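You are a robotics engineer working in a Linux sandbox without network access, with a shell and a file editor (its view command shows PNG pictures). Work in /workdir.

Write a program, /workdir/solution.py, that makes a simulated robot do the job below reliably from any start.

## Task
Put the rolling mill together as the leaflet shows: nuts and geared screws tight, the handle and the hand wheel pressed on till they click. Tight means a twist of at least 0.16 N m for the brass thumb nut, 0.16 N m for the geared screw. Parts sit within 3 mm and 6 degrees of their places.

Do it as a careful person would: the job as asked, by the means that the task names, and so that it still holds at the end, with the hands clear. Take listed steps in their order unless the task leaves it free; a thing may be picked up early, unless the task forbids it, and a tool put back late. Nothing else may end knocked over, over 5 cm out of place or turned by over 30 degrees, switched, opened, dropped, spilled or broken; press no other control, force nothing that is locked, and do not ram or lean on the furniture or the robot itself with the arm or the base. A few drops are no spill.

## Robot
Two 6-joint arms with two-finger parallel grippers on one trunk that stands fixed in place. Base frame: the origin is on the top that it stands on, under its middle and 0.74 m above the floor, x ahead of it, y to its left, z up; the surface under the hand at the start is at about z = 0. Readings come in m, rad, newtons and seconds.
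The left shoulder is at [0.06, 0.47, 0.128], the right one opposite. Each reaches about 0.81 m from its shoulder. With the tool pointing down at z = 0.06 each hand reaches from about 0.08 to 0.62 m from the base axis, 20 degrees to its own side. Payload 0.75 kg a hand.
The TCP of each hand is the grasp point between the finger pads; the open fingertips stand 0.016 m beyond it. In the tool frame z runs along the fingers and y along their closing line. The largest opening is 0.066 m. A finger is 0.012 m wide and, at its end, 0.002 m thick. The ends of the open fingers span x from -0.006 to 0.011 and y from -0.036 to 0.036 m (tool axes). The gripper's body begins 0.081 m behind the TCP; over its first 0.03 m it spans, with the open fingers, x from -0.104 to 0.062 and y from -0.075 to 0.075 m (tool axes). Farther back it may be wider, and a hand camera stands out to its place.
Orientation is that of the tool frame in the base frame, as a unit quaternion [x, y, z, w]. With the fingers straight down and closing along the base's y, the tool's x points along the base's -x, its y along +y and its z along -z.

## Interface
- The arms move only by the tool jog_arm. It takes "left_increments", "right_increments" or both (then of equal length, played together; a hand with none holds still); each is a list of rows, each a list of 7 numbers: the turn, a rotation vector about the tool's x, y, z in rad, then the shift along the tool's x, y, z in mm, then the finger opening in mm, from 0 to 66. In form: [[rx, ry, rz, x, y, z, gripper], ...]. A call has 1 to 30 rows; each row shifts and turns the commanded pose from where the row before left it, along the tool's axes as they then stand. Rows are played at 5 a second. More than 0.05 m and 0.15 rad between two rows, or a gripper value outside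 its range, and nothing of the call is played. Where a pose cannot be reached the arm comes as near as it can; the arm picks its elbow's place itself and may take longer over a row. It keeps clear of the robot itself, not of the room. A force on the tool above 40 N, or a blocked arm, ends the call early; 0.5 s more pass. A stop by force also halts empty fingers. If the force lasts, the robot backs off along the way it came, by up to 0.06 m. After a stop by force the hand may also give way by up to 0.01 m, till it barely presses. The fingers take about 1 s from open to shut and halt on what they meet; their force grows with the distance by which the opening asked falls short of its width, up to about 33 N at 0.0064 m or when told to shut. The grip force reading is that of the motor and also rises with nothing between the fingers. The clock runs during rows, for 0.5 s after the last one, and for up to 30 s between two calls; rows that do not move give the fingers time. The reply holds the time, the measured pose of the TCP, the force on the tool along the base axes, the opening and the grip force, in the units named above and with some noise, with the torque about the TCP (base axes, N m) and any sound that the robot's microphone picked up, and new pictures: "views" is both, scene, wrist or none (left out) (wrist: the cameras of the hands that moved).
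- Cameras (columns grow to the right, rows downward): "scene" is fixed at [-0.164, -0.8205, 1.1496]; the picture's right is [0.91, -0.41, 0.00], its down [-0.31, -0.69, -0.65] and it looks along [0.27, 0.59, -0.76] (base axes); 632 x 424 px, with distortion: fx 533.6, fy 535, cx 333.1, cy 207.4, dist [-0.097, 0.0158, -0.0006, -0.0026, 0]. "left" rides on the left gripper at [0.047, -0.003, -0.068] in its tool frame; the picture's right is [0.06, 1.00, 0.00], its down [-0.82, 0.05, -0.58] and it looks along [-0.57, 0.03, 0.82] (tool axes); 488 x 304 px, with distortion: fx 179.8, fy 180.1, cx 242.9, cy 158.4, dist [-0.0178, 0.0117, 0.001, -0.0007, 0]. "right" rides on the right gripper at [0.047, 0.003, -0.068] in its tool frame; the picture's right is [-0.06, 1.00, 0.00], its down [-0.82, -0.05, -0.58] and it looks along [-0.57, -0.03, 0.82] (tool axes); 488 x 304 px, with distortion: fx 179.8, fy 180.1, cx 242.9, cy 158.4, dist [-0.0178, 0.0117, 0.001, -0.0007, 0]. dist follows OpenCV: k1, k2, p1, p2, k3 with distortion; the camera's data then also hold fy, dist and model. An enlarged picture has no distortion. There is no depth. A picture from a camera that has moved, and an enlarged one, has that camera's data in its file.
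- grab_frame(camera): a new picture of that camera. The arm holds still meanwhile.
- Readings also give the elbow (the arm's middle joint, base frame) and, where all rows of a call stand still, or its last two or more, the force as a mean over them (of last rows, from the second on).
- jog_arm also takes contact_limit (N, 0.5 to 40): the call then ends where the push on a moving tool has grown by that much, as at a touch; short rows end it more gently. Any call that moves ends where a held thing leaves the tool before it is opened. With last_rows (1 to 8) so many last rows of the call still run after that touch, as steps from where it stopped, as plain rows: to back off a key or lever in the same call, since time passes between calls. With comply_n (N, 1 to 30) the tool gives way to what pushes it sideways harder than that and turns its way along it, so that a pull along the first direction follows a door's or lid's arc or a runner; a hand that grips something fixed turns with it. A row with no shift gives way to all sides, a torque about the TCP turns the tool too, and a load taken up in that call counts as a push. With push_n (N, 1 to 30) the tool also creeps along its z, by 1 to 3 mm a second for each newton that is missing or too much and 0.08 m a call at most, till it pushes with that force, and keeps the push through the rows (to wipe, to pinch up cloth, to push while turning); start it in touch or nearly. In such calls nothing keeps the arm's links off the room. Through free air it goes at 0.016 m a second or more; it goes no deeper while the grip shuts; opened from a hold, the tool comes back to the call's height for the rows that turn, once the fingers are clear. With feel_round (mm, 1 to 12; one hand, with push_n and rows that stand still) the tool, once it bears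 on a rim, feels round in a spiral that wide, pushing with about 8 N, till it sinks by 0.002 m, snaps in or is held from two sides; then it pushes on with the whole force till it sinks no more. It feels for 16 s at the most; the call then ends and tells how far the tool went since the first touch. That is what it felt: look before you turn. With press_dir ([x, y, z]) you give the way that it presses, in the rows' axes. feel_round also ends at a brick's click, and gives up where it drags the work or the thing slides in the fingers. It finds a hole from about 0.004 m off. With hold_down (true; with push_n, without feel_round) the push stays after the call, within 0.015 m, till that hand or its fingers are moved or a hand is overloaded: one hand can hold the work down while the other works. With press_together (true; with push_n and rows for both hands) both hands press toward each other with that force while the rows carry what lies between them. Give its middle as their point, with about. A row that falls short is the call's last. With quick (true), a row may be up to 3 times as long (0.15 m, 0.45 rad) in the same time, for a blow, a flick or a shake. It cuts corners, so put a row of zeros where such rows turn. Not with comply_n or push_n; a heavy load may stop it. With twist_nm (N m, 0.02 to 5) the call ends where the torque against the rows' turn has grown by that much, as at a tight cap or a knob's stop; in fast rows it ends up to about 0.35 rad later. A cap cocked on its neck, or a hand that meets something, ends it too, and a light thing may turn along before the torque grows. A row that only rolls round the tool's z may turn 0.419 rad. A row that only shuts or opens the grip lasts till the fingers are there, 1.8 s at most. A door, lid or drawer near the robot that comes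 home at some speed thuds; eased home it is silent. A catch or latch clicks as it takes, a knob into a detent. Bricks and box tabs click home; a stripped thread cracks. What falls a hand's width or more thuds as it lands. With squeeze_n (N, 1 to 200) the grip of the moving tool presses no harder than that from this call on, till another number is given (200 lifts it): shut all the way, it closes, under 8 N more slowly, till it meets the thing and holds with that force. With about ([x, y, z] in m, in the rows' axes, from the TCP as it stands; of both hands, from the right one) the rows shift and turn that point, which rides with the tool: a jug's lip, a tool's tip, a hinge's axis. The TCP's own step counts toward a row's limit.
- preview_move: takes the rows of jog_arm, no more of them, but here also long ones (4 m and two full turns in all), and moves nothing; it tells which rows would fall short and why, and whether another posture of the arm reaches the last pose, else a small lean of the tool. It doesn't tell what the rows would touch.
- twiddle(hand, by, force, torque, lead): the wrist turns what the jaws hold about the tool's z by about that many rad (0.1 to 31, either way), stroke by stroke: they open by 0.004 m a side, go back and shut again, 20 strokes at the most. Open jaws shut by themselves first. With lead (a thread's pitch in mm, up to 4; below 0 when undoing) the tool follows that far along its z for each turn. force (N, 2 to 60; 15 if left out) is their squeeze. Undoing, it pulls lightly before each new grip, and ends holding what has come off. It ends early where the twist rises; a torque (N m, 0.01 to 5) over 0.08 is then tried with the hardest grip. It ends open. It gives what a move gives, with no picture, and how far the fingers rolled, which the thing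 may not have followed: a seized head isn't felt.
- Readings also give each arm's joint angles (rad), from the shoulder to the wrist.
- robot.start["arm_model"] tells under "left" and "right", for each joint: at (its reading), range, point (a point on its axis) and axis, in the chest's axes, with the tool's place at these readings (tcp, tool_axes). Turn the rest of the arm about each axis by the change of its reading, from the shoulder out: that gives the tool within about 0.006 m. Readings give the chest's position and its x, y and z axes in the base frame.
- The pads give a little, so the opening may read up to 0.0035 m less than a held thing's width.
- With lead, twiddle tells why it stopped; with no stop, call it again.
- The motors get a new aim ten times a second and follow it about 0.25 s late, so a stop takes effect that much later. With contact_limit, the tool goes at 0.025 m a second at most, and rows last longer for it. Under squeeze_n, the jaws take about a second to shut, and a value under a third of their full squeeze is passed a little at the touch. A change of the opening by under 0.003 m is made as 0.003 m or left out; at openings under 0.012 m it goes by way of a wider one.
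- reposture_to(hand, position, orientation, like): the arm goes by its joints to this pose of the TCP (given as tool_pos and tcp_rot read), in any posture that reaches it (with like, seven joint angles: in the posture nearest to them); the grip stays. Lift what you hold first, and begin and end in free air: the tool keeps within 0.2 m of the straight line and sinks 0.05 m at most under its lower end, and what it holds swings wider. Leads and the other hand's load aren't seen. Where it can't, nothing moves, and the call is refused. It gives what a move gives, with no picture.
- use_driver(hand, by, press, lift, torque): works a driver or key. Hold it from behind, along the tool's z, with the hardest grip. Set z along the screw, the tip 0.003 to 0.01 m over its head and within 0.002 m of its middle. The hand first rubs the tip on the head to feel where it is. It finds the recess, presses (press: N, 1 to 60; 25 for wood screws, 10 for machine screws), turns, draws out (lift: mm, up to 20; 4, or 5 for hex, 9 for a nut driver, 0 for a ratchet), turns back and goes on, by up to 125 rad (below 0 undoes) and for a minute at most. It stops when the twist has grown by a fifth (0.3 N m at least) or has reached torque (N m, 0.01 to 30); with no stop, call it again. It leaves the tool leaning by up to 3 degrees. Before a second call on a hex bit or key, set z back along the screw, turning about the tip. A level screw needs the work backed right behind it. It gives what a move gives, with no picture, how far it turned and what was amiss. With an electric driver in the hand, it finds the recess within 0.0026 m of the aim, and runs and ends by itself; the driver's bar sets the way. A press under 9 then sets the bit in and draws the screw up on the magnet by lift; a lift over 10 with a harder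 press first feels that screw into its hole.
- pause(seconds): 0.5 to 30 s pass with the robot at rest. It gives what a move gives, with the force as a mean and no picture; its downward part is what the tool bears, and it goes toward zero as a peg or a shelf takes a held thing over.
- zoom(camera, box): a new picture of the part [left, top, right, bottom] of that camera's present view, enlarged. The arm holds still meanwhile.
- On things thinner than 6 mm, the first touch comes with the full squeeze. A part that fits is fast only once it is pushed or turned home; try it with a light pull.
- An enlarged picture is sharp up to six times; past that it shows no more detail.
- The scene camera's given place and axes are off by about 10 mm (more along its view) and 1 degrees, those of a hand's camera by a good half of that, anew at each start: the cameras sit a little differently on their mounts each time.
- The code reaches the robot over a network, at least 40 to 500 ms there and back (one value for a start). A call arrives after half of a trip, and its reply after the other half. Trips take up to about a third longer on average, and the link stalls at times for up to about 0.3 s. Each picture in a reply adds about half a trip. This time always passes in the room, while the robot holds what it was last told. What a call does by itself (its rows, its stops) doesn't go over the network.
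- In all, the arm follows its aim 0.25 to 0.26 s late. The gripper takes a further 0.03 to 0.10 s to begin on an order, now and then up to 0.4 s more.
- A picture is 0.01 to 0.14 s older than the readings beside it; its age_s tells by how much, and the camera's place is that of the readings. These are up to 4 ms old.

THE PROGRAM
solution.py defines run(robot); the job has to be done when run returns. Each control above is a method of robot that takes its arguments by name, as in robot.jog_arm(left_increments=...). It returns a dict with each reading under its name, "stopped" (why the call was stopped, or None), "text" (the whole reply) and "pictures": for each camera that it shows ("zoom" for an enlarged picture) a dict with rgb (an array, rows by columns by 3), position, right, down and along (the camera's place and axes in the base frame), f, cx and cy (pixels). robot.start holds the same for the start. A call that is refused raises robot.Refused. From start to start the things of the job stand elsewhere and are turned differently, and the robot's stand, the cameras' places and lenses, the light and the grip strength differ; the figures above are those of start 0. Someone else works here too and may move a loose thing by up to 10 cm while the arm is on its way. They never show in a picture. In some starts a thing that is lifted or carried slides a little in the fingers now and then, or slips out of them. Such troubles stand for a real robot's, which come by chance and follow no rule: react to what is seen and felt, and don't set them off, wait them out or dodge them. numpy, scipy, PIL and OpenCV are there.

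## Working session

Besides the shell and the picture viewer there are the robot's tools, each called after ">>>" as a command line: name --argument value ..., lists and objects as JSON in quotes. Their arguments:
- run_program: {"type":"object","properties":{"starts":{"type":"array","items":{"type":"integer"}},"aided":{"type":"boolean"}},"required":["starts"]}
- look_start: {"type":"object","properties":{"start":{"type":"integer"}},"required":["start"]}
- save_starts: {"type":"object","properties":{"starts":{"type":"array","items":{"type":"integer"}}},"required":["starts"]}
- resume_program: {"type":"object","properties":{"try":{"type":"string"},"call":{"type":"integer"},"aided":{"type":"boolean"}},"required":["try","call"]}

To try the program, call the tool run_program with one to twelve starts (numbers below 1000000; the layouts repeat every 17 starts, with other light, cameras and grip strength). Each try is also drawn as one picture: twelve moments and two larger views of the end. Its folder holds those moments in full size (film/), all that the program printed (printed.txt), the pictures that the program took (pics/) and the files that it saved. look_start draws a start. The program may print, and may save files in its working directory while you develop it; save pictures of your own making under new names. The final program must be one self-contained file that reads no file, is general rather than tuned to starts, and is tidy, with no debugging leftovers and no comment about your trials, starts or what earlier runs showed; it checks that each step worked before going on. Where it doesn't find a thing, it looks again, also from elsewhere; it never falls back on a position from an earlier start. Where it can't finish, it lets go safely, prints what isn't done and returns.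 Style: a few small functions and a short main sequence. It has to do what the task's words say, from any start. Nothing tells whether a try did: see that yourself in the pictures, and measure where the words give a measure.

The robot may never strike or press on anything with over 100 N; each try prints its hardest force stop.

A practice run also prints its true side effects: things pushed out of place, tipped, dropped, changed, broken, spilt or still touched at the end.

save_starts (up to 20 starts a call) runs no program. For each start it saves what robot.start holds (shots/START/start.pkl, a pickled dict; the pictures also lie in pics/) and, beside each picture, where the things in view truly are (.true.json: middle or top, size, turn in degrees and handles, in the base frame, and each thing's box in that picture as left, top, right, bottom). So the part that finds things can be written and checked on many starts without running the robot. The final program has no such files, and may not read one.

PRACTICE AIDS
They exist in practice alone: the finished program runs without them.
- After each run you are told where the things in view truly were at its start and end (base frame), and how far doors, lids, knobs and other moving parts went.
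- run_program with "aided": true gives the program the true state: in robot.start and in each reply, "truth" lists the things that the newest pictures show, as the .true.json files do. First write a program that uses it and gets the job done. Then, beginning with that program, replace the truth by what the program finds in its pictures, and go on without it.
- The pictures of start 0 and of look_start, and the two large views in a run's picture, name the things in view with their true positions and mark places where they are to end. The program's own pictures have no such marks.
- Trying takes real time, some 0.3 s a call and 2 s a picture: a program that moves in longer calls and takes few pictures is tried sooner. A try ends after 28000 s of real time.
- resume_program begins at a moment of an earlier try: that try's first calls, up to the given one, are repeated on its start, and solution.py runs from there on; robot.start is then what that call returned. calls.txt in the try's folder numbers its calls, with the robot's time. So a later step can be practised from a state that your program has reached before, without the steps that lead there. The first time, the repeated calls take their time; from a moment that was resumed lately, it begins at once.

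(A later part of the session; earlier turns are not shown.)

```bash
cd /workdir/dev; cat start.py plan.py harness.py
```

```text
# ---------------------------------------------------------------- getting to know the place

WIDE = [108, 0, 380, 169]


def look_at(cell, arm, point, distance, headings=(0,), slopes=(0, 5, 10, -10, 15, 20, 25, 30, 35, 40)):
    """A wide picture of the table round a point, from the first of these directions that is free; or None."""
    for T in look_poses(arm, point, distance, headings, slopes):
        if cell.room(T, OPEN) > 15:
            arm.opening = OPEN
            cell.travel(arm, T)
            return arm.zoom(WIDE)
    return None


def blue_spot(view):
    """The point of the table at which the picture's largest blue patch lies, or None."""
    colour = np.log(cv2.GaussianBlur(view.rgb.astype(np.float32), (0, 0), 1.5) + 8)
    blue = colour[..., 2] - colour[..., 0]
    mask = cv2.morphologyEx((blue > np.median(blue) + 0.45).astype(np.uint8), cv2.MORPH_CLOSE, np.ones((5, 5)))
    count, _, stats, middles = cv2.connectedComponentsWithStats(mask)
    if count < 2:
        return None
    ray = view.camera[:3, :3] @ np.r_[(middles[1 + stats[1:, 4].argmax()] - view.centre) / view.f, 1]
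    return view.camera[:3, 3] + ray * (30 - view.camera[2, 3]) / ray[2]


def find_frame(cell):
    """Look for the blue frame between the arms; gives the arm that found it."""
    for point, arm in itertools.product(((300, 20, 50), (300, 150, 50), (300, -110, 50), (180, 20, 50)), cell.arms):
        view = look_at(cell, arm, point, 340, (0, -30 * arm.side, -60 * arm.side), (10, 20, 30, 40))
        spot = view and blue_spot(view)
        if spot is not None:
            poses = [inv(view.camera) @ shift(*spot[:2]) @ spin(Z, heading) for heading in range(0, 360, 4)]
            fits = [view.fit(FRAME.shape, seen, spread(10, 3), [arm.fingers()])
                    for _, seen in match(view, FRAME.shape, poses, 30, [arm.fingers()], scale=2)[:10]]
            seen, info, share = max(fits, key=lambda fit: fit[2], default=(None, None, 0))
            say('find', spot.round(), share)
            if share > 0.45:
                cell.calibration.begin(view.camera @ seen)
                cell.calibration.learn(arm, seen, info, True)
                return arm
    raise Mishap('the frame is not to be found')


def frame_look(cell, arm):
    """Learn from a picture of the bare frame; gives how much better its keys show as believed than turned round."""
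    seen, covariance = cell.calibration.expect(arm, True)
    view, others = arm.zoom_on(apply(seen, FRAME.shape.skin), 12), [arm.fingers()]
    roll = min(12, 3 * np.degrees(np.sqrt(covariance[5, 5])))
    poses = [spin(unit(apply(seen, FRAME.shape.ball[0])), turn) @ seen for turn in np.linspace(-roll, roll, 1 + 2 * int(roll / 1.5))]
    got, info, share = max((view.fit(FRAME.shape, start, covariance, others, (12, 8, 4, 2.5), seen)
                            for _, start in match(view, FRAME.shape, poses, view.f * 0.16, others)[:3]),
                           key=lambda fit: fit[2], default=(None, None, 0))
    if share < 0.4:
        say('frame look failed', share)
        return 0.0
    cell.calibration.learn(arm, got, info, True)
    keys = [view.fit(keys_shape(), T, spread(0.3, 0.1), others + [(FRAME.shape, T)], (2.5,))[2] for T in (got, got @ spin(Z, 180))]
    say(arm.name, 'frame', round(share, 2), dif(got, seen), np.round(keys, 2))
    return keys[0] - keys[1]


def calibrate_joints(cell, arm):
    """Look at the frame from postures that differ as much as they can."""
    done, vote = [arm.q], 0.0
    for _ in range(5):
        poses = [T for T in look_poses(arm, apply(cell.calibration.frame, (0, 0, 60)), 270, slopes=(10, 25, 40), row=85)
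                 if abs(arm.joints(T)[5]) < 2.2 and cell.room(T, OPEN) > 10]
        unlike = np.min([np.linalg.norm((arm.joints(np.array(poses)) - q) * [2, 1, 1, 1, 1.5, 0.6], axis=1) for q in done], axis=0)
        cell.travel(arm, poses[unlike.argmax()])
        done.append(arm.q)
        vote += frame_look(cell, arm)
    if vote < 0:
        cell.calibration.state[26] += np.pi


def overview(cell, turn=0):
    """Pictures from above of all the table that the arms reach; each turn takes them from other places."""
    dx, dy, heading = ((0, 0, 0), (45, 55, 25), (-30, -50, -25))[turn % 3]
    views = [look_at(cell, arm, (x + dx, y + dy, 0), 365, (heading * arm.side, 0, -30 * arm.side))
             for arm, columns in zip(cell.arms, ((150, 400), (-120, -370))) for y, way in zip(columns, (-1, 1))
             for x in (140, 320, 500)[::way]]
    return [view for view in views if view]


def start_up(cell):
    """Calibrate both arms and find all things."""
    unseen = Thing(UNSEEN, np.eye(4))
    cell.things.append(unseen)
    for arm in cell.arms:
        cell.park(arm)
        calibrate_camera(cell.calibration, arm)
    first = find_frame(cell)
    for arm in sorted(cell.arms, key=lambda each: each is not first):
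        calibrate_joints(cell, arm)
    cell.frame = Thing(FRAME, cell.calibration.frame)
    views = overview(cell)
    fixtures = find_fixtures(views, cell.frame)
    cell.things.remove(unseen)
    cell.things, cell.boards = cell.things + [cell.frame] + fixtures, fixtures[:2]
    cell.things += find_parts(views, cell.missing(), cell.things, cell.boards)
    say('world', [(t.kind.name, t.middle.round().tolist(), round(t.share, 2)) for t in cell.things], 'missing', [k.name for k in cell.missing()])


def search(cell, kind, point):
    """Look for a part of this kind: near the point where one was lost, then all over the table."""
    for turn in range(4):
        if point is not None and turn < 2:
            arm = cell.arms[int(point[1] < 0)]
            views = [look_at(cell, arm, (*point[:2], 0), 290, np.array([0, -30, 30, -60, 60]) + heading * arm.side, slopes)
                     for heading, slopes in (((0, (0, 10, 20, 30, 40)), (-70, (20, 30, 40))), ((60, (15, 25, 35)), (-120, (15, 25, 35))))[turn]]
        else:
            views = overview(cell, turn + 2)
        found = find_parts([view for view in views if view], [each for each in cell.missing() if each is kind or turn > 1], cell.things, cell.boards)
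        say('search', turn, [(t.kind.name, t.middle.round().tolist(), round(t.share, 2), round(angle(t.pose[:3, 2], Z))) for t in found])
        cell.things += found
        if any(thing.kind is kind for thing in found):
            return


# ---------------------------------------------------------------- taking and putting

def identify(cell, arm, thing):
    """Make sure from close by what a part is and how it lies; whether it is as it was believed to be."""
    view, old = cell.picture(arm, [thing], 22), Thing(thing.kind, thing.pose)
    kinds = (SHORT, TALL) if thing.kind in (SHORT, TALL) else (thing.kind,)
    found = recognise(view, kinds, thing, cell.near(thing.middle, thing), cell.boards)
    say('  identify', thing.kind.name, found and (found.kind.name, round(found.share, 2), found.middle - thing.middle, round(angle(found.pose[:3, 2], Z))))
    if not found or found.share < 0.45:
        raise Mishap(f'the {thing.kind.name} is not there')
    thing.kind, thing.sure = found.kind, True
    thing.pose = unspun(found.kind, nearest(found.pose @ symmetries(found.kind), old.pose), old.pose)
    return thing.kind is old.kind and angle_between(thing.pose, old.pose) < 6 and np.linalg.norm(thing.middle - old.middle) < 8


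def pick(cell, carry):
    """Take the part and lift it; whether it is in the hand."""
    arm, thing = carry.arm, carry.source.thing
    hold, arm.opening, arm.hold = carry.grasp.tool, carry.take[2], carry.grasp.width
    thing.pose = carry.take[1] @ inv(hold)
    cell.travel(arm, arm.eased(thing.pose @ hold @ shift(z=-65)))
    if not (thing.sure or identify(cell, arm, thing)):
        return False
    arm.go(arm.eased(thing.pose @ hold @ shift(z=-25)), within=3)
    if not cell.see_part(arm, thing, cell.picture(arm, [thing], 10)):
        thing.sure = False
        raise Mishap(f'the {thing.kind.name} is not where it was')
    arm.go(thing.pose @ hold, within=1.3, tries=3, pace=10)
    say('  at part', round(thing.share, 2), dif(thing.pose @ hold, arm.tool), arm.force)
    if arm.off(thing.pose @ hold) > 4:
        raise Mishap(f'the hand does not get to the {thing.kind.name}')
    grip, thing.sure = inv(arm.tool) @ thing.pose, False
    arm.grip(0.0, rest=2)
    say('  gripped', round(arm.width, 2), 'of', carry.grasp.width, 'force', arm.reply[arm.name + '_finger_force'])
    if abs(arm.width - carry.grasp.width + 0.5) > 3:
        raise Mishap(f'the fingers missed the {thing.kind.name}')
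    thing.grip, arm.held = shift(y=-apply(grip @ hold, (2.5, 0, 13))[1]) @ grip, thing
    arm.hold = arm.width
    arm.go(shift(z=40) @ arm.tool, tries=1, pace=15)
    before = thing.grip
    seen = cell.see_load(arm, cell.picture(arm, [thing]))
    say('  in hand', seen, round(thing.share, 2), round(arm.width, 2), dif(before, thing.grip))
    return True


def let_go(arm, opening):
    thing, arm.held = arm.held, None
    thing.pose, thing.grip = arm.tool @ thing.grip, None
    arm.grip(opening, rest=2)


def set_down(cell, carry):
    """Stand the part on the table, to take it anew."""
    arm, thing = carry.arm, carry.arm.held
    where = carry.put[1] @ inv(carry.grasp.tool)
    cell.travel(arm, arm.eased(shift(z=45) @ where @ inv(thing.grip)))
    cell.see_load(arm, cell.picture(arm, [thing]))
    arm.go(shift(z=8) @ where @ inv(thing.grip), pace=15)
    arm.go(shift(z=-4) @ where @ inv(thing.grip), tries=1, pace=4)
    say('  set down', dif(where, arm.tool @ thing.grip), arm.force)
    let_go(arm, carry.put[2])
    thing.pose = where
    arm.go(arm.eased(arm.tool @ shift(z=-55)), tries=1, pace=20)


class Fitting:
    """A held part on its way into its seat."""

    def __init__(self, cell, carry, step):
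        self.cell, self.arm, self.thing, self.step = cell, carry.arm, carry.arm.held, step
        self.seat = step.seat @ inv(carry.target.pose) @ carry.put[1] @ inv(carry.grasp.tool)

    @property
    def way(self):
        return self.cell.frame.pose[:3, :3] @ self.step.way

    def aim(self, height):
        return pose(self.way * height) @ self.cell.frame.pose @ self.seat @ inv(self.thing.grip)

    @property
    def offset(self):
        """From the seat to the part, in the frame's axes."""
        return (inv(self.cell.frame.pose) @ self.arm.tool @ self.thing.grip)[:3, 3] - self.seat[:3, 3]

    @property
    def height(self):
        return self.offset @ self.step.way

    @property
    def aside(self):
        return np.linalg.norm(np.cross(self.offset, self.step.way))

    def approach(self):
        over = 160 - apply(self.seat, self.thing.kind.shape.skin)[:, 2].min() if self.step.way is Z else 0
        self.cell.travel(self.arm, self.arm.eased(self.aim(max(over, self.step.entry + 25))))

    def look(self):
        cell, arm = self.cell, self.arm
        f0, g0 = cell.frame.pose, self.thing.grip
        ok = cell.see_mill(arm, cell.picture(arm, [cell.frame], 0)), cell.see_load(arm, cell.picture(arm, [self.thing]))
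        say('  look', ok, 'mill', round(cell.frame.share, 2), dif(f0, cell.frame.pose), 'load', round(self.thing.share, 2), dif(g0, self.thing.grip), self.offset)

    def line_up(self):
        """Hold the part just before its first narrow place, as exactly as the camera and the joints allow."""
        self.arm.go(self.aim(self.step.entry + 11), within=3, pace=15)
        self.look()
        for _ in range(3):
            self.arm.go(self.aim(min(self.height - 2, self.step.entry + 3) if self.aside < 2.5 else self.height), tries=1, pace=3)
            say('  near', self.offset, angle_between(self.aim(0), self.arm.tool).round(2))
            if self.aside < 2 and self.height < self.step.entry + 5.5:
                break
        for _ in range(2):
            if self.aside > 0.35:
                self.arm.trim(self.thing.grip[:3, 3], self.aim(0), self.way)
                say('  trim', self.offset, angle_between(self.aim(0), self.arm.tool).round(2))

    def advance(self, height, **options):
        """Move along the way to this height, with the hand turned as it is."""
        return self.arm.go(pose(self.aim(height)[:3, 3] - self.aim(0)[:3, 3] - self.cell.frame.pose[:3, :3] @ self.offset) @ self.arm.tool, tries=1, **options)

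    def push(self, force, rows=2, **options):
        self.arm.jog([np.zeros(6)] * rows, push_n=force, press_dir=[float(v) for v in -self.way @ self.arm.tool[:3, :3]], **options)

    def enter(self, height):
        """Get the part past its first narrow place; whether that worked."""
        self.advance(self.step.entry - 7, pace=3)
        say('  down', self.offset, 'entry', self.step.entry, self.arm.force)
        if self.height > self.step.entry - 3.5:
            self.push(6, feel_round=3)
            say('  felt', self.offset, self.arm.force)
        return self.height < self.step.entry - 3.5

    def lower(self, height):
        for _ in range(2):
            if self.height > height + 1.5:
                self.arm.go(self.aim(height - 1.5), tries=1, pace=7, contact_limit=18)
                say('  lower', self.offset, 'to', height, self.arm.force)
        return self.height < height + (3 if height == 0 else 7)


def insert(cell, carry, step):
    fitting, arm = Fitting(cell, carry, step), carry.arm
    fitting.approach()
    for _ in range(4):
        fitting.line_up()
        if step.kind in (NUT, SCREW, HANDLE, WHEEL):
            return SPECIAL(cell, fitting, carry)
        if fitting.enter(carry.put[3]) and fitting.lower(carry.put[3]):
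            break
        fitting.advance(step.entry + 8, pace=8)
    else:
        raise Mishap(f'the {step.kind.name} does not go in')
    let_go(arm, carry.put[2])
    fitting.thing.pose = cell.frame.pose @ fitting.seat
    arm.go(arm.eased(pose(fitting.way * (step.entry + 8 - carry.put[3])) @ arm.tool), tries=1, pace=15)
    return fitting.seat


def confirm(cell, arm, thing, seat):
    """Look whether a part sits in its seat; if so, it is part of the mill from now on."""
    cell.view_from_best(arm, thing)
    cell.see_mill(arm, cell.picture(arm, [cell.frame], 0))
    thing.pose = cell.frame.pose @ seat
    seen = cell.see_part(arm, thing, cell.picture(arm, [thing], 12), 2)
    say('  confirm', seen, round(thing.share, 2), (inv(cell.frame.pose) @ thing.pose)[:3, 3] - seat[:3, 3], angle_between(cell.frame.pose @ seat, thing.pose).round(1))
    thing.seat = seat
    cell.rebuild_mill()
    return seen


def recover(cell, arm, thing):
    """After a mishap with a part: get the hand free. Gives the point near which the part is to be looked for."""
    if arm.held and arm.width > arm.hold - 4:
        raise RuntimeError('still held')
    if arm.held:
        thing.pose, arm.held = arm.tool @ thing.grip, None
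    arm.grip(min(arm.hold + 16, OPEN))
    arm.go(arm.eased(shift(z=60) @ arm.tool), tries=1)
    if thing in cell.things:
        cell.things.remove(thing)
    return thing.middle


def install(cell, step):
    lost = None
    for _ in range(8):
        if lost is not None or not any(thing.kind is step.kind for thing in cell.loose()):
            search(cell, step.kind, lost)
        things, lost = [thing for thing in cell.loose() if thing.kind is step.kind], None
        if not things:
            say('none known'); return False
        thing = min(things, key=lambda each: (not each.sure, np.linalg.norm(each.middle - apply(cell.frame.pose, step.seat[:3, 3]))))
        target = step.place(cell, thing)
        carry = plan(cell, thing, target)
        if not carry:
            say('no plan'); return False
        say('PLAN', thing.kind.name, thing.middle.round(), carry.arm.name, round(carry.cost, 1), 'w', carry.grasp.width, 'tilt', round(angle(carry.take[1][:3, 2], -Z)), round(angle(carry.put[1][:3, 2], -Z)), 'drop', carry.put[3], 'direct' if carry.target is target else carry.target.pose[:3, 3])
        try:
            if not pick(cell, carry):
                continue
            if carry.target is not target:
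                set_down(cell, carry)
            elif confirm(cell, carry.arm, thing, insert(cell, carry, step)):
                step.thing = thing
                return True
            else:
                return False
        except Mishap as mishap:
            say('MISHAP', mishap, carry.arm.tool[:3, 3].round())
            lost = recover(cell, carry.arm, thing)
    return False


import pickle, time, os, re, glob
np.set_printoptions(precision=2, suppress=True, linewidth=200)
OUT = open('out.txt', 'w', buffering=1)
CALLS, SIM, VIEWS = [0], [0.0], [0]
def say(*a): print(f'[{CALLS[0]} {SIM[0]:.0f}s v{VIEWS[0]}]', *a, file=OUT)
def dif(A, B):
    s = step_of(inv(A) @ B); return np.r_[s[:3], np.degrees(s[3:])].round(1)
START = int((re.findall(r'start(\d+)', os.getcwd()) or [os.environ.get('START', 0)])[0])
JOGS = open('jogs.pkl', 'wb')
class Proxy:
    def __init__(s, robot): s.robot, s.start, s.Refused = robot, robot.start, robot.Refused
    def __getattr__(s, name):
        def call(**k):
            r = getattr(s.robot, name)(**k); CALLS[0] += 1
            SIM[0] = r.get('time', SIM[0])
            if name != 'zoom': pickle.dump((CALLS[0], name, k, {a: b for a, b in r.items() if a not in ('pictures', 'truth')}), JOGS); JOGS.flush()
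            if r.get('stopped') or name not in ('jog_arm', 'zoom') or 'push_n' in k or 'sound' in r:
                say('   >', name, ' '.join(l for l in r['text'].split('\n') if not re.match(r'(time|left_|right_|chest|(left|right) joints allow)', l))[:420])
            return r
        return call
os.makedirs('views', exist_ok=True)
LAST = []
def flush_view():
    for v, n in LAST:
        im = (255 * (v.rgb / 255) ** 0.7).astype(np.uint8); im = cv2.resize(im, None, fx=1.5, fy=1.5, interpolation=cv2.INTER_CUBIC)
        for k, (name, shape, seen, share, others) in enumerate(v.drawn):
            P, _ = v.edges(shape, seen, others, 500)
            for u in v.project(apply(seen, P)): cv2.circle(im, tuple(int(round(((a + .5) * 1.5 - .5) * 16)) for a in u), 13, (0, 255, 0), -1, cv2.LINE_AA, 4)
            cv2.putText(im, f'{n} {name} {share:.2f}', (4, 16 + 16 * k), 0, .5, (255, 0, 255), 1, cv2.LINE_AA)
        if not v.drawn: cv2.putText(im, f'{n}', (4, 16), 0, .5, (255, 0, 255), 1, cv2.LINE_AA)
        cv2.imwrite(f'views/{n:03d}.jpg', im[..., ::-1])
        pickle.dump(dict(png=cv2.imencode('.png', v.rgb)[1], f=v.f, cx=v.centre[0], cy=v.centre[1], q=v.q, errors=v.errors, side=v.arm.side, width=v.width,
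                         drawn=[(d[0], d[2], d[3]) for d in v.drawn], world=v.world), open(f'views/{n:03d}.pkl', 'wb'))
    LAST.clear()
CELL = []
def world_of(cell): return [(t.kind.name, t.pose, t.seat, t.grip) for t in cell.things]
_zoom = Arm.zoom
def _logzoom(self, box):
    flush_view(); v = _zoom(self, box); VIEWS[0] += 1
    v.drawn, v.errors, v.world = [], self.errors.copy(), world_of(CELL[0]) if CELL else None
    LAST.append((v, VIEWS[0])); return v
Arm.zoom = _logzoom
_track = track
def track(view, kind, seen, covariance, others, reach):
    r = _track(view, kind, seen, covariance, others, reach)
    view.drawn.append((kind.name, kind.look, r[0], r[2], others)); return r
_recognise = recognise
def recognise(view, kinds, middle, hiding, *a, **k):
    t = _recognise(view, kinds, middle, hiding, *a, **k); view.drawn.clear()
    if t: view.drawn.append(('? ' + t.kind.name, t.kind.look, inv(view.camera) @ t.pose, t.share, view.blockers(hiding)))
    return t
KK = {k.name: k for k in PARTS + (FRAME, LEAFLET, ROLLER_BOARD, PARTS_BOARD, ROBOT, UNSEEN)}
def checkpoint(cell, name):
    pickle.dump(dict(calls=CALLS[0], state=cell.calibration.state, cov=cell.calibration.covariance, world=world_of(cell),
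                     arms=[(a.slack, a.opening, a.parked, a.held and cell.things.index(a.held)) for a in cell.arms],
                     steps=[s.thing and cell.things.index(s.thing) for s in STEPS]), open(f'cp_{name}.pkl', 'wb'))
    say('checkpoint', name)
def restore(robot, path=None, fresh=False):
    path = path and sorted(glob.glob(f'/workdir/runs/{path[0]}_start{START}/cp_{path[1]}.pkl'))[-1]
    cell = Cell(Proxy(robot)); CELL.append(cell); cal = cell.calibration
    if path:
        c = pickle.load(open(path, 'rb')); CALLS[0] = 0 if fresh else c['calls']; cell.things = []
        for name, T, seat, grip in c['world']:
            cell.things.append(Thing(KK[name], T)); cell.things[-1].seat, cell.things[-1].grip = seat, grip
        for a, (slack, opening, parked, held) in zip(cell.arms, c['arms']): a.slack, a.opening, a.parked, a.held = slack, opening, parked, held and cell.things[held]
        for a in cell.arms:
            a.hold = a.width
            if fresh: a.slack, a.parked, a.opening = np.zeros(6), False, OPEN
        for s, i in zip(STEPS, c['steps']): s.thing = i and cell.things[i]
    else:
        start_up(cell); checkpoint(cell, 'start'); return cell
    cal.state, cal.covariance = c['state'], c['cov']
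    for a in cell.arms: a.errors = cal.state[cal.block(a)]
    cell.frame = [t for t in cell.things if t.kind is FRAME][0]; cell.boards = [t for t in cell.things if t.kind in (ROLLER_BOARD, PARTS_BOARD)]
    cell.rebuild_mill()
    return cell


def work(cell, which):
    try:
        for k in which:
            t = time.process_time()
            if not install(cell, STEPS[k]): say('FAILED', k); break
            checkpoint(cell, k); say('cpu', round(time.process_time() - t, 1))
    except Exception as e:
        import traceback; say(traceback.format_exc()[-900:])
        say('MISHAP', e); checkpoint(cell, 'mishap'); cell.arms[0].zoom([0, 0, 488, 304]); cell.arms[1].zoom([0, 0, 488, 304])
    finally:
        flush_view()
```

```bash
cd /workdir/dev; cat x1.py lib.py t8.py tp2.py t3.py
```

```text
RNG = np.random.default_rng(START)
def where(cell, arm, thing, seat, guess):
    thing.pose = cell.frame.pose @ pose(guess) @ seat
    ok = cell.see_part(arm, thing, cell.picture(arm, [thing], 14), (1, 1, 4), 3)
    off = (inv(cell.frame.pose) @ thing.pose)[:3, 3] - seat[:3, 3]
    say('  where', ok, round(thing.share, 2), off, 'tilt', angle(thing.pose[:3, 2], (cell.frame.pose @ seat)[:3, 2]).round(1))
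    return off[2] if ok else None
def twiddle(cell, arm, thing, seat, h, hold, lead, by):
    for k in range(10):
        z = arm.tool[2, 3]
        r = arm.note(arm.robot.twiddle(hand=arm.name, by=by, torque=0.22, lead=lead))
        arm.opening = arm.width
        say('  twiddled dz', round(arm.tool[2, 3] - z, 2), 'w', round(arm.width, 1), arm.force, 'q5', arm.q[5].round(2), r[arm.name + '_wrist_torque'])
        if arm.width < 10: raise RuntimeError('gone')
        arm.go(shift(z=12) @ cell.frame.pose @ shift(z=h) @ seat @ hold, pace=8)
        cell.see_mill(arm, cell.picture(arm, [cell.frame], 0))
        h = where(cell, arm, thing, seat, Z * (h + arm.tool[2, 3] * 0 - 1))
        if h is None: raise RuntimeError('gone')
        if h < 1.5 and k > 1 and r['stopped']: break
        arm.go(cell.frame.pose @ shift(z=h) @ seat @ hold, within=1, tries=3, pace=6); say('  regrip', dif(cell.frame.pose @ shift(z=h) @ seat @ hold, arm.tool))
def trials(fitting, n):
    arm, step = fitting.arm, fitting.step
    for k in range(n):
        a = RNG.uniform(0, 6.28); d = (0, 1, 2)[k % 3] * np.array([np.cos(a), np.sin(a), 0])
        arm.go(pose(fitting.cell.frame.pose[:3, :3] @ d) @ fitting.aim(step.entry + 3), tries=1, pace=3); o = fitting.offset
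        fitting.advance(step.entry - 6, pace=3); say('  TRIAL', k, o, 'down', fitting.offset, arm.force)
        if fitting.height > step.entry - 2.5:
            w = (3, 5, 8)[k // 3 % 3]; fitting.push(5, feel_round=w); say('     FELT', w, fitting.offset, arm.force)
        if fitting.advance(step.entry + 9, pace=4, contact_limit=14) or fitting.height < step.entry + 3: say('  cannot lift', fitting.offset, arm.force); return True
        fitting.look()
def SPECIAL(cell, fitting, carry):
    arm, thing, step = fitting.arm, fitting.thing, fitting.step
    checkpoint(cell, 'special')
    stuck = STEPS.index(step) in TRY and trials(fitting, 12)
    for k in range(0 if stuck else 5):
        arm.go(fitting.aim(step.entry + 3), tries=1, pace=3); o = fitting.offset
        fitting.advance(step.entry - 6, pace=3); say('  down', o, fitting.offset, arm.force)
        if fitting.height > step.entry - 2.0:
            fitting.push(5, feel_round=5); say('  felt', fitting.offset, arm.force)
        if fitting.height < step.entry - 2.0 or k == 4: break
        if fitting.advance(step.entry + 9, pace=4, contact_limit=14) or fitting.height < step.entry + 3: say('  cannot lift'); break
        fitting.look()
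    fitting.look()
    if step.kind is WHEEL or step.kind is HANDLE and carry.grasp.slant < 1:
        for f in (10, 16, 20, 24):
            fitting.push(f, rows=8); say('  pushed', f, fitting.offset, arm.force); snap = 'heard' in arm.reply['text']; fitting.look()
            if snap: break
    h, hold = fitting.height, inv(fitting.seat) @ inv(cell.frame.pose) @ fitting.aim(0)
    if step.kind in (NUT, SCREW) and carry.grasp.slant < 1:
        thing.pose, thing.grip, arm.held = arm.tool @ thing.grip, None, None
        twiddle(cell, arm, thing, fitting.seat, h, hold, 1.5, 6.3)
    else:
        let_go(arm, carry.put[2])
        arm.go(arm.eased(arm.tool @ shift(z=-35)), tries=1, pace=10)
        h = where(cell, arm, thing, fitting.seat, step.way * h)
        if step.kind is HANDLE and h is not None and carry.grasp.slant > 1:
            arm.go(arm.eased(shift(z=50) @ arm.tool), tries=1)
            H = np.array([spin(Z, a) @ shift(z=25.5 + 16) @ DOWN @ shift(-4) for a in range(0, 360, 10)]); P = cell.frame.pose @ shift(z=h) @ fitting.seat @ H
            arm = min(cell.arms, key=lambda a: a.effort(P).min()); T = P[arm.effort(P).argmin()]; hold = H[arm.effort(P).argmin()]
            arm.opening = 40
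            cell.travel(arm, arm.eased(shift(z=25) @ T)); cell.see_mill(arm, cell.picture(arm, [cell.frame], 0))
            h = where(cell, arm, thing, fitting.seat, step.way * h)
            arm.grip(0); arm.go(cell.frame.pose @ shift(z=h + 4) @ fitting.seat @ hold, pace=8)
            for f in (10, 16, 20, 25, 30):
                z = arm.tool[2, 3]; arm.jog([np.zeros(6)] * 8, push_n=f); say('  pushed', f, round(arm.tool[2, 3] - z, 1), arm.force)
                if 'heard' in arm.reply['text']: break
            arm.go(arm.eased(shift(z=20) @ arm.tool)); arm.grip(40)
        if step.kind is SCREW and h is not None:
            arm.go(arm.eased(shift(z=50) @ arm.tool), tries=1)
            H = np.array([spin(Z, a) @ shift(z=57) @ DOWN @ shift(-1.2) for a in range(0, 360, 10)]); P = cell.frame.pose @ shift(z=h) @ fitting.seat @ H
            arm = min(cell.arms, key=lambda a: a.effort(P).min()); hold = H[arm.effort(P).argmin()]; T = P[arm.effort(P).argmin()]
            arm.opening = 58
            cell.travel(arm, arm.eased(shift(z=30) @ T)); cell.see_mill(arm, cell.picture(arm, [cell.frame], 0))
            h = where(cell, arm, thing, fitting.seat, step.way * h)
            arm.go(cell.frame.pose @ shift(z=h) @ fitting.seat @ hold, within=1, tries=3, pace=8)
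            twiddle(cell, arm, thing, fitting.seat, h, hold, 1.5, 6.3)
    arm.go(arm.eased(shift(z=35) @ arm.tool))
    return fitting.seat
TRY = {0: [13], 7: [15], 9: [18], 4: []}[START]
def run(robot):
    work(restore(robot, ('017', 'start'), True), {0: [10, 11, 12, 13, 14], 7: [10, 15, 16], 4: range(20), 9: [10, 17, 18]}[START])
import pickle, sys, json, time, os
sys.path.insert(0,'/workdir/dev')
exec(open('/workdir/dev/devlib.py').read())
for _f in ('kinem','parts','kinds','arm','calib','survey','sight','grasp','world','steps','start','plan'):
    if os.path.exists(f'/workdir/dev/{_f}.py'): exec(compile(open(f'/workdir/dev/{_f}.py').read(),_f+'.py','exec'))
class FakeRobot:
    def __init__(s,n=0): s.start=pickle.load(open(f'/workdir/shots/{n}/start.pkl','rb'))
import glob
def rundir(n): return sorted(glob.glob(f'/workdir/runs/01[01]_start{n}'))[-1]
def load(n,tags=None,d=None):
    d=d or rundir(n); L=pickle.load(open(d+'/log.pkl','rb')); st=pickle.load(open(d+'/extra.pkl','rb'))['state']
    out=[]
    for e in L:
        if tags and e['tag'] not in tags: continue
        er=st[:12] if e['side']==1 else st[12:24]
        a=Arm.__new__(Arm); a.side=e['side']; a.errors=er; a.q=e['q']; a.width=e['width']
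        v=View(e['pic'],a); v.side=e['side']; v.tag=e['tag']; v.fingers=v.blockers([])[0]; out.append(v)
    return out,shift(*st[24:26])@spin(Z,np.degrees(st[26]))
def ortho(v,x,y,z,k=2,T=np.eye(4),grid=20):
    gx,gy=np.meshgrid(np.arange(x[0],x[1],1/k),np.arange(y[0],y[1],1/k),indexing='ij')
    u=v.project(apply(inv(v.camera)@T,np.dstack([gx,gy,np.full_like(gx,z)]))).astype(np.float32)
    im=cv2.remap(v.rgb,u[...,0],u[...,1],cv2.INTER_CUBIC)
    if grid:
        for a in range(int(np.ceil(x[0]/grid))*grid,int(x[1]),grid):
            cv2.putText(im,str(a),(0,int((a-x[0])*k)+4),0,.35,(255,0,255),1)
            for b in range(int(np.ceil(y[0]/grid))*grid,int(y[1]),grid): cv2.circle(im,(int((b-y[0])*k),int((a-x[0])*k)),1,(255,0,255),-1)
        for b in range(int(np.ceil(y[0]/grid))*grid,int(y[1]),grid): cv2.putText(im,str(b),(int((b-y[0])*k)-12,9),0,.33,(255,0,255),1)
    return im
def truth(n):
    seen={}
    for f in glob.glob(f'/workdir/shots/{n}/pics/*.true.json'):
        for t in json.load(open(f))['things']: seen[t['name'],tuple(t['centre'])]=t
    return list(seen.values())
KK={k.name:k for k in PARTS+(FRAME,LEAFLET,ROLLER_BOARD,PARTS_BOARD,ROBOT)}
def loadview(run,n):
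    d=glob.glob(f'/workdir/runs/*{run.replace("_","_start")}')[0]; e=pickle.load(open(f'{d}/views/{n:03d}.pkl','rb'))
    a=Arm.__new__(Arm); a.side=e['side']; a.errors=e['errors']; a.q=e['q']; a.width=e['width']; a.held=None
    v=View(dict(rgb=cv2.imdecode(e['png'],1),f=e['f'],cx=e['cx'],cy=e['cy']),a); v.drawn=e['drawn']; v.things=[]
    for name,T,seat,grip in e['world'] or []:
        v.things.append(Thing(KK[name],T)); v.things[-1].seat,v.things[-1].grip=seat,grip
    return v
def cell_from(path,n=0):
    c=pickle.load(open(path,'rb')); cell=Cell(FakeRobot(n)); cell.things=[]; cal=cell.calibration
    for name,T,seat,grip in c['world']:
        cell.things.append(Thing(KK[name],T)); cell.things[-1].seat,cell.things[-1].grip=seat,grip
    cal.state,cal.covariance=c['state'],c['cov']
    for a in cell.arms: a.errors=cal.state[cal.block(a)]
    cell.frame=[t for t in cell.things if t.kind is FRAME][0]; cell.boards=[t for t in cell.things if t.kind in (ROLLER_BOARD,PARTS_BOARD)]
    cell.rebuild_mill(); return cell
def say(*a): print(*a)
def dif(A, B):
    s = step_of(inv(A) @ B); return np.r_[s[:3], np.degrees(s[3:])].round(1)
from lib import *
def rd(n): return sorted(glob.glob(f'/workdir/runs/01[012]_start{n}'))[-1]
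Survey.CORNER,Survey.SIZE=np.array([-60.,-700.]),(470,700)
for n in range(17):
    V,F=load(n,['survey'],rd(n)); s=Survey(V,[]); L=s.level(0)/255; g=s.grid()
    xs,ys=g[:,0,0],g[0,:,1]
    py=L[0][(xs>200)&(xs<640)].mean(0); px=L[4][:,(abs(ys)>290)&(abs(ys)<520)].mean(1)
    def peaks(p,c,m):
        k=[i for i in np.flatnonzero(m) if p[i]==p[max(i-4,0):i+5].max()]; k=sorted(k,key=lambda i:-p[i])[:3]; return [(int(c[i]),round(float(p[i]),2)) for i in k]
    g=[t for t in truth(n) if t['name'] in('grooved roller',)]
    print(n,peaks(py,ys,ys>545),peaks(px,xs,xs>640),peaks(py,ys,ys<-520)[:2],g and g[0]['centre'])
from lib import *
def plans(c,which=range(20),W=0):
    for i in which:
        s=STEPS[i]; t=time.time(); th=[x for x in c.loose() if x.kind is s.kind]
        if not th: print('  missing',s.kind.name); continue
        th=min(th,key=lambda e:np.linalg.norm(e.middle-apply(c.frame.pose,s.seat[:3,3]))); txt=f'  {i} {s.kind.name:15s} {th.middle.round()}'; worst=0
        for k in range(3):
            tg=s.place(c,th); p=plan(c,th,tg)
            if not p: txt+=' NONE'; worst=99; break
            txt+=f' | {p.arm.name[0]} c{p.cost:.1f} w{p.grasp.width:.0f} tilt {angle(p.take[1][:3,2],-Z):.0f}/{angle(p.put[1][:3,2],-Z):.0f} open {p.take[2]:.0f}/{p.put[2]:.0f} drop {p.put[3]:.0f}'
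            worst+=p.cost
            if p.target is tg: break
            th.pose=p.target.pose; txt+=f' to {th.middle.round()}'
        if worst>W or k: print(txt,f'{time.time()-t:.1f}s')
        th.seat=s.seat; c.place_mill(c.frame.pose)
if __name__=='__main__':
  for n in map(int,sys.argv[1:]):
    c=cell_from(sorted(glob.glob(f'/workdir/runs/*_start{n}/cp_start.pkl'))[-1],n); print('start',n,c.frame.pose[:2,3]); plans(c,W=float(os.environ.get('W',2.5)))
from lib import *
NM={'short bronze bearing':'short bearing','tall bronze bearing':'tall bearing','black pressure block':'pressure block','red bridge':'bridge','mill washer':'washer','brass thumb nut':'thumb nut'}
KK={k.name:k for k in PARTS+(FRAME,LEAFLET,ROLLER_BOARD,PARTS_BOARD)}
for n in map(int,sys.argv[1:]):
    V,F=load(n,['survey']); t=time.time(); fr=Thing(FRAME,F)
    if os.path.exists(f'/tmp/fix{n}.pkl'): fx=[Thing(KK[a],b) for a,b in pickle.load(open(f'/tmp/fix{n}.pkl','rb'))]
    else: fx=find_fixtures(V,fr); pickle.dump([(f.kind.name,f.pose) for f in fx],open(f'/tmp/fix{n}.pkl','wb'))
    want=[k for k in PARTS for _ in range(k.count)]
    found=find_parts(V,want,[fr,Thing(ROBOT,np.eye(4))]+fx,fx[:2]); out=[]
    pickle.dump([(f.kind.name,f.pose,f.share) for f in [fr]+fx+found],open(f'/workdir/dev/world{n}.pkl','wb'))
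    for f in found: want.remove(f.kind)
    for tt in truth(n)[0:]:
        name=NM.get(tt['name'],tt['name']); c=1000*np.array(tt['centre'])
        if name=='mill frame': continue
        f=min(found,key=lambda f:np.linalg.norm(f.middle-c)); d=np.linalg.norm(f.middle-c)
        tilt=angle(f.pose[:3,2],Z)
        if d>14: out.append(f'MISS {name} {c[:2]}')
        elif f.kind.name!=name or abs(tilt-tt['tilt'])>8: out.append(f'{name} t{tt["tilt"]} as {f.kind.name} t{tilt:.0f}')
    print(n,round(time.time()-t),'s lacking',[k.name for k in want],out,'weak',[(f.kind.name,round(float(f.share),2)) for f in found if f.share<.5],flush=True)
    ims=[draw(v,[(f.kind.look,inv(v.camera)@f.pose) for f in found],1,1) for v in V]
    sheet(ims,f'../pics/sv{n}.png',4,1)
```

View /workdir/pics/leaf.png

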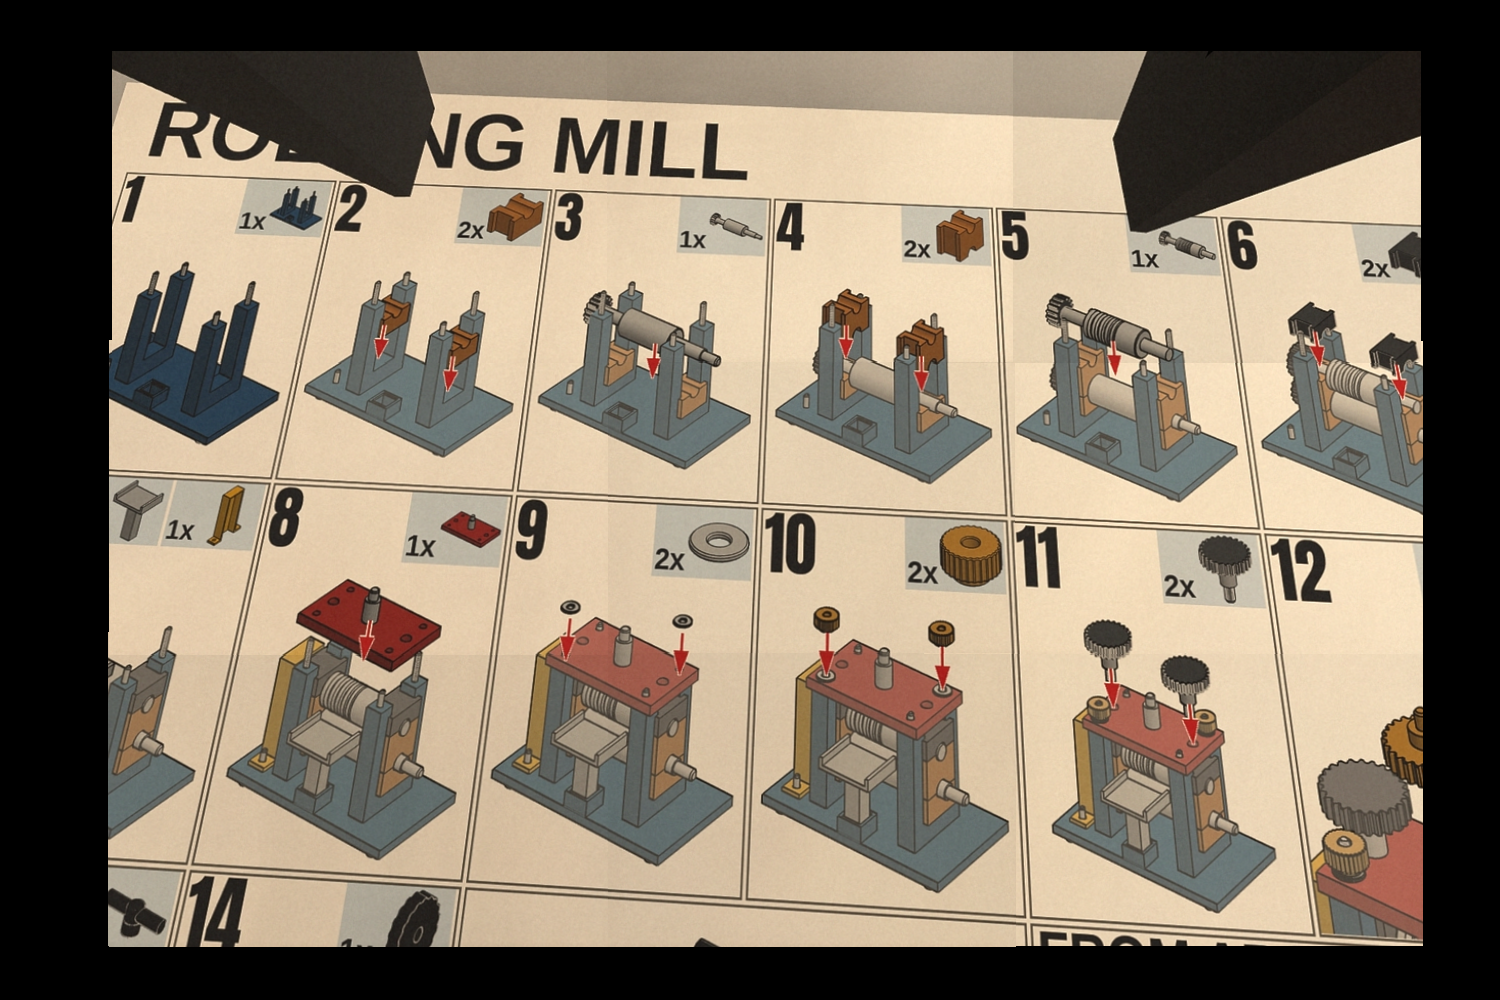

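```bash
cd /workdir/dev; sed -i "s/^def rd(n):.*/def rd(n): return rundir(n) if n<15 else sorted(glob.glob(f'\/workdir\/runs\/012_start{n}'))[-1]/" t8.py; sed -i "s/^def rundir(n): .*/def rundir(n): return sorted(glob.glob(f'\/workdir\/runs\/01[01]_start{n}' if n<15 else f'\/workdir\/runs\/012_start{n}'))[-1]/" lib.py; time python3 t8.py; cat ed.py o.sh sv.py dry.py mock.py; du -sh ../runs; df -h /workdir | tail -1
```

```text
0 [(647, 0.51), (615, 0.08), (691, 0.05)] [(729, 0.11), (747, 0.1), (749, 0.1)] [(-557, 0.65), (-629, 0.13)] [0.445, 0.317, 0.032]
1 [(643, 0.4), (611, 0.09), (691, 0.08)] [(729, 0.12), (753, 0.1), (755, 0.1)] [(-559, 0.58), (-635, 0.12)] [0.441, 0.319, 0.032]
2 [(645, 0.47), (615, 0.07), (689, 0.05)] [(749, 0.15), (733, 0.15), (781, 0.1)] [(-559, 0.6), (-633, 0.11)] [0.448, 0.333, 0.032]
3 [(647, 0.37), (689, 0.09), (617, 0.08)] [(751, 0.12), (767, 0.1), (769, 0.1)] [(-557, 0.67), (-629, 0.13)] [0.439, 0.297, 0.032]
4 [(593, 0.64), (561, 0.1), (689, 0.09)] [(729, 0.25), (741, 0.12), (829, 0.1)] [(-609, 0.7), (-689, 0.09)] [0.445, 0.267, 0.032]
5 [(649, 0.51), (617, 0.08), (697, 0.03)] [(729, 0.11), (749, 0.1), (751, 0.1)] [(-555, 0.69), (-699, 0.1)] [0.445, 0.317, 0.032]
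6 [(637, 0.46), (695, 0.1), (609, 0.08)] [(781, 0.1), (783, 0.1), (785, 0.1)] [(-563, 0.6), (-637, 0.13)] [0.445, 0.316, 0.032]
7 [(639, 0.28), (673, 0.1), (675, 0.1)] [(747, 0.11), (717, 0.1), (719, 0.1)] [(-559, 0.68), (-631, 0.14)] [0.443, 0.303, 0.032]
8 [(595, 0.6), (561, 0.09), (689, 0.06)] [(735, 0.16), (755, 0.1), (721, 0.1)] [(-609, 0.35), (-699, 0.1)] [0.445, 0.267, 0.032]
9 [(643, 0.47), (613, 0.1), (689, 0.09)] [(737, 0.11), (759, 0.11), (773, 0.1)] [(-559, 0.67), (-631, 0.15)] [0.445, 0.317, 0.032]
10 [(647, 0.53), (615, 0.09), (689, 0.06)] [(749, 0.12), (727, 0.12), (765, 0.1)] [(-557, 0.71), (-629, 0.13)] [0.445, 0.316, 0.032]
11 [(645, 0.44), (699, 0.08), (689, 0.08)] [(733, 0.23), (757, 0.1), (759, 0.1)] [(-561, 0.63), (-633, 0.12)] [0.439, 0.331, 0.032]
12 [(643, 0.54), (611, 0.08), (689, 0.06)] [(737, 0.12), (757, 0.1), (759, 0.1)] [(-561, 0.66), (-631, 0.13)] [0.45, 0.318, 0.032]
13 [(643, 0.2), (675, 0.1), (677, 0.1)] [(737, 0.24), (757, 0.1), (759, 0.1)] [(-557, 0.71), (-629, 0.13)] [0.451, 0.324, 0.032]
14 [(645, 0.5), (613, 0.09), (689, 0.06)] [(727, 0.14), (741, 0.12), (757, 0.1)] [(-559, 0.65), (-633, 0.14)] [0.461, 0.315, 0.032]
def sub(f,a,b):
    s=open(f).read(); assert s.count(a)==1,(f,a,s.count(a)); open(f,'w').write(s.replace(a,b))
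#!/bin/bash
# o.sh run_start 'from pattern' [lines] [width]
sed -n "/$2/,\$p" /workdir/runs/*${1/_/_start}/out.txt | sed -E 's/np.float64//g; s/ +/ /g; s/\[ /[/g' | cut -c1-${4:-260} | head -${3:-60}
"""sv.py RUNDIR cols scale n n n-m ... -> pics/m.png"""
import sys,cv2,glob
sys.path.insert(0,'/workdir/dev'); from showlog import sheet
ims=[];d=None
for a in sys.argv[3:]:
    if '_' in a: d=glob.glob(f'/workdir/runs/*{a.replace("_","_start")}')[0]; continue
    r=[int(x) for x in a.split('-')]
    ims+=[im[...,::-1] for n in range(r[0],r[-1]+1) if (im:=cv2.imread(f'{d}/views/{n:03d}.jpg')) is not None]
sheet(ims,'/workdir/pics/m.png',int(sys.argv[1]),float(sys.argv[2]))
"""dry.py START [words]: mock run from the saved survey world (no startup)."""
import sys,os,pickle,glob,numpy as np
os.makedirs('/tmp/dry',exist_ok=True); os.chdir('/tmp/dry'); n=os.environ['START']=sys.argv[1]
sys.path.insert(0,'/workdir/dev'); from mock import Mock
G={}; exec(compile(open('/workdir/solution.py').read().replace('np.array([2.7, 9.5, 6.2, 2.7, 3, 3.2]) / 1000','np.zeros(6)'),'solution.py','exec'),G)
_t=G['_track']; G['_track']=lambda v,k,seen,*a:(lambda r:(seen,r[1],0.8))(_t(v,k,seen,*a))
def rec(view,kinds,b,*a,**k):
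    t=G['Thing'](b.kind,b.pose); t.share=.8; return t
G['_recognise']=rec
_p=G['pick']
def pick(cell,carry): M.width=carry.grasp.width; return _p(cell,carry)
G['pick']=pick
W=[G['Thing'](G['KK'][a],b) for a,b,_ in pickle.load(open(f'/workdir/dev/world{n}.pkl','rb'))]
def find_frame(cell): cell.calibration.begin(W[0].pose); return cell.arms[0]
G['find_frame']=find_frame; G['find_fixtures']=lambda *a:W[1:4]; _fp=G['find_parts']
G['find_parts']=lambda *a:W[4:]
M=Mock(G,int(n))
try: G['run'](M)
finally: print('\n'.join(l[:200] for l in open('out.txt').read().split('\n') if any(w in l for w in sys.argv[2:] or ['PLAN','FAIL','MISHAP','no plan'])))
"""Kinematic stand-in for the robot, to catch plain programming errors."""
import pickle, numpy as np
class Mock:
    Refused=RuntimeError
    def __init__(s,G,n=0):
        s.G=G; s.start=pickle.load(open(f'/workdir/shots/{n}/start.pkl','rb')); s.r=dict(s.start); s.calls=0
    def jog_arm(s,**k):
        G=s.G; s.calls+=1; r=dict(s.r); r['stopped']=None; r['text']=''
        for name,side in (('left',1),('right',-1)):
            rows=k.get(name+'_increments')
            if not rows: continue
            assert len(rows)<=30
            T=G['pose'](1000*np.array(r[name+'_tool_pos']),G['Rotation'].from_quat(r[name+'_tcp_rot']).as_matrix())
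            for w in rows:
                assert np.linalg.norm(w[3:6])<=50 and np.linalg.norm(w[:3])<=.15 and 0<=w[6]<=66,w
                T=T@G['nudge'](np.r_[w[3:6],w[:3]])
            q=G['backward'](T,side)[0]
            r[name+'_tool_pos']=T[:3,3]/1000; r[name+'_tcp_rot']=G['Rotation'].from_matrix(T[:3,:3]).as_quat()
            r[name+'_joint angles']=np.insert(q,2,0); r[name+'_grip_width']=(w[6] or getattr(s,'width',0))/1000
        s.r=r; return r
    def zoom(s,camera,box):
        k=488/(box[2]-box[0]); rgb=np.random.randint(100,110,(308,488,3)).astype(np.uint8); rgb[140:160,230:260]=(20,40,120)
        return dict(pictures=dict(zoom=dict(rgb=rgb,f=180*k,cx=(243-box[0])*k,cy=(158-box[1])*k)))
1.2G	../runs
/dev/vda        252G  2.8G   79G   4% /Traceback (most recent call last):
  File "/workdir/dev/t8.py", line 5, in <module>
    V,F=load(n,['survey'],rd(n)); s=Survey(V,[]); L=s.level(0)/255; g=s.grid()
                          ~~^^^
  File "/workdir/dev/t8.py", line 2, in rd
    def rd(n): return rundir(n) if n<15 else sorted(glob.glob(f'/workdir/runs/012_start{n}'))[-1]
                                             ~~~~~~~~~~~~~~~~~~~~~~~~~~~~~~~~~~~~~~~~~~~~~~~~^^^^
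IndexError: list index out of range

real	1m10.698s
user	1m14.315s
sys	0m2.103s
```

```bash
cd /workdir/dev; ls ../runs | tr '\n' ' '; echo; grep -h -E "twiddl|where|regrip" ../runs/019_start0/out.txt ../runs/019_start7/out.txt | sed -E 's/np.float64//g; s/ +/ /g' | cut -c1-420 | head -40; grep -h -E "pushed|heard" ../runs/01[89]_start*/out.txt | cut -c1-330 | head -20
```

```text
002_start0 003_start0 004_start0 005_start0 006_start1 006_start2 006_start3 007_start6 008_start0 009_start0 009_start3 009_start6 010_start3 010_start5 010_start6 011_start0 011_start1 011_start10 011_start11 011_start12 011_start13 011_start14 011_start2 011_start4 011_start7 011_start8 011_start9 012_start0 012_start4 012_start7 013_start0 013_start7 014_start0 015_start0 016_start0 016_start4 016_start7 017_start0 017_start4 017_start7 017_start9 018_start0 018_start4 018_start7 018_start9 019_start0 019_start4 019_start7 019_start9 
[46 95s v14] MISHAP the washer is not where it was [ 227. -193. 52.]
[130 314s v39] > twiddle fingers rolled: 6.301 strokes: 4
[130 314s v39] twiddled dz -7.03 w 65.9 [-1.8 0.7 -0.2] q5 -0.03 [-0.09, -0.03, -0.03]
[134 318s v41] where True 0.68 [-0.36 -0.13 6.05] tilt 0.5
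[136 323s v41] regrip [ 0. 0.5 1. -0.1 -0.2 -0. ]
[137 362s v41] > twiddle fingers rolled: 6.301 strokes: 4
[137 362s v41] twiddled dz -5.4 w 54.4 [-1. 0.9 -1.4] q5 -0.01 [-0.02, -0.02, 0.03]
[141 365s v43] where True 0.78 [-0.93 0.33 4.91] tilt 0.6
[144 371s v43] regrip [-0.3 -0.7 1.1 0. 0. 0.2]
[145 420s v43] > twiddle fingers rolled: 6.301 strokes: 4
[145 420s v43] twiddled dz -4.7 w 65.5 [ 0. -1.1 1.1] q5 -0.17 [-0.01, -0.07, 0.0]
[149 424s v45] where True 0.71 [-0.51 -0.34 3.26] tilt 0.8
[151 428s v45] regrip [-0.2 0.4 0.8 0. 0.1 0.2]
[152 467s v45] > twiddle fingers rolled: 6.301 strokes: 4
[152 467s v45] twiddled dz -3.69 w 53.6 [-0.9 0.9 -0.4] q5 -0.16 [-0.01, 0.03, -0.01]
[156 471s v47] where True 0.74 [-0.37 -0.2 2.75] tilt 1.4
[157 474s v47] regrip [ 0.1 -0.1 1.6 0. 0. -0.2]
[158 501s v47] > twiddle fingers rolled: 2.618 strokes: 2 stopped: the grip shut on nothing
[158 501s v47] twiddled dz -7.87 w 20.2 [-3.7 4.2 -2.4] q5 0.5 [0.13, -0.05, -0.05]
[162 506s v49] where True 0.81 [ 0.55 5.09 15.94] tilt 3.3
[165 513s v49] regrip [ -0.3 -2.8 -13.9 0.2 -2.3 0.5]
[166 516s v49] > twiddle fingers rolled: 0.0 strokes: 0 stopped: the jaws are shut, and hold nothing
[166 516s v49] twiddled dz 1.87 w 0.0 [ 1.5 -1.9 -0.8] q5 -0.04 [0.03, 0.04, 0.02]
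 twiddle(cell, arm, thing, fitting.seat, h, hold, 1.5, 6.3)
 File "solution.py", line 1879, in twiddle
[105 163s v37] where True 0.81 [ 0.33 -0.33 10.67] tilt 0.2
[110 173s v39] where True 0.78 [-0.47 -0.6 10.89] tilt 0.8
[112 221s v39] > twiddle fingers rolled: 6.301 strokes: 4
[112 221s v39] twiddled dz 0.26 w 66.1 [ 0.6 0.4 -0.3] q5 -0.14 [0.0, -0.01, 0.02]
[151 327s v42]   pushed 10 [0.08 1.17 0.66] [ -7.5 -12.5   5.2]
[154 331s v44]    > jog_arm heard: snap
[154 331s v44]   pushed 20 [-1.67  0.8   0.53] [-14.8 -25.4   9.1]
[157 334s v46]   pushed 30 [-17.09  12.87  -0.75] [-13.3 -30.2   3.4]
[108 210s v32]    > twiddle heard: thud fingers rolled: 0.0 strokes: 0 stopped: the jaws are shut, and hold nothing
[135 261s v37]   pushed 10 -29.3 [ 3.8 -4.8  8.8]
[136 263s v37]   pushed 20 -0.1 [-1.2  0.  21.8]
[137 266s v37]   pushed 30 0.1 [-1.7  3.7 32. ]
```

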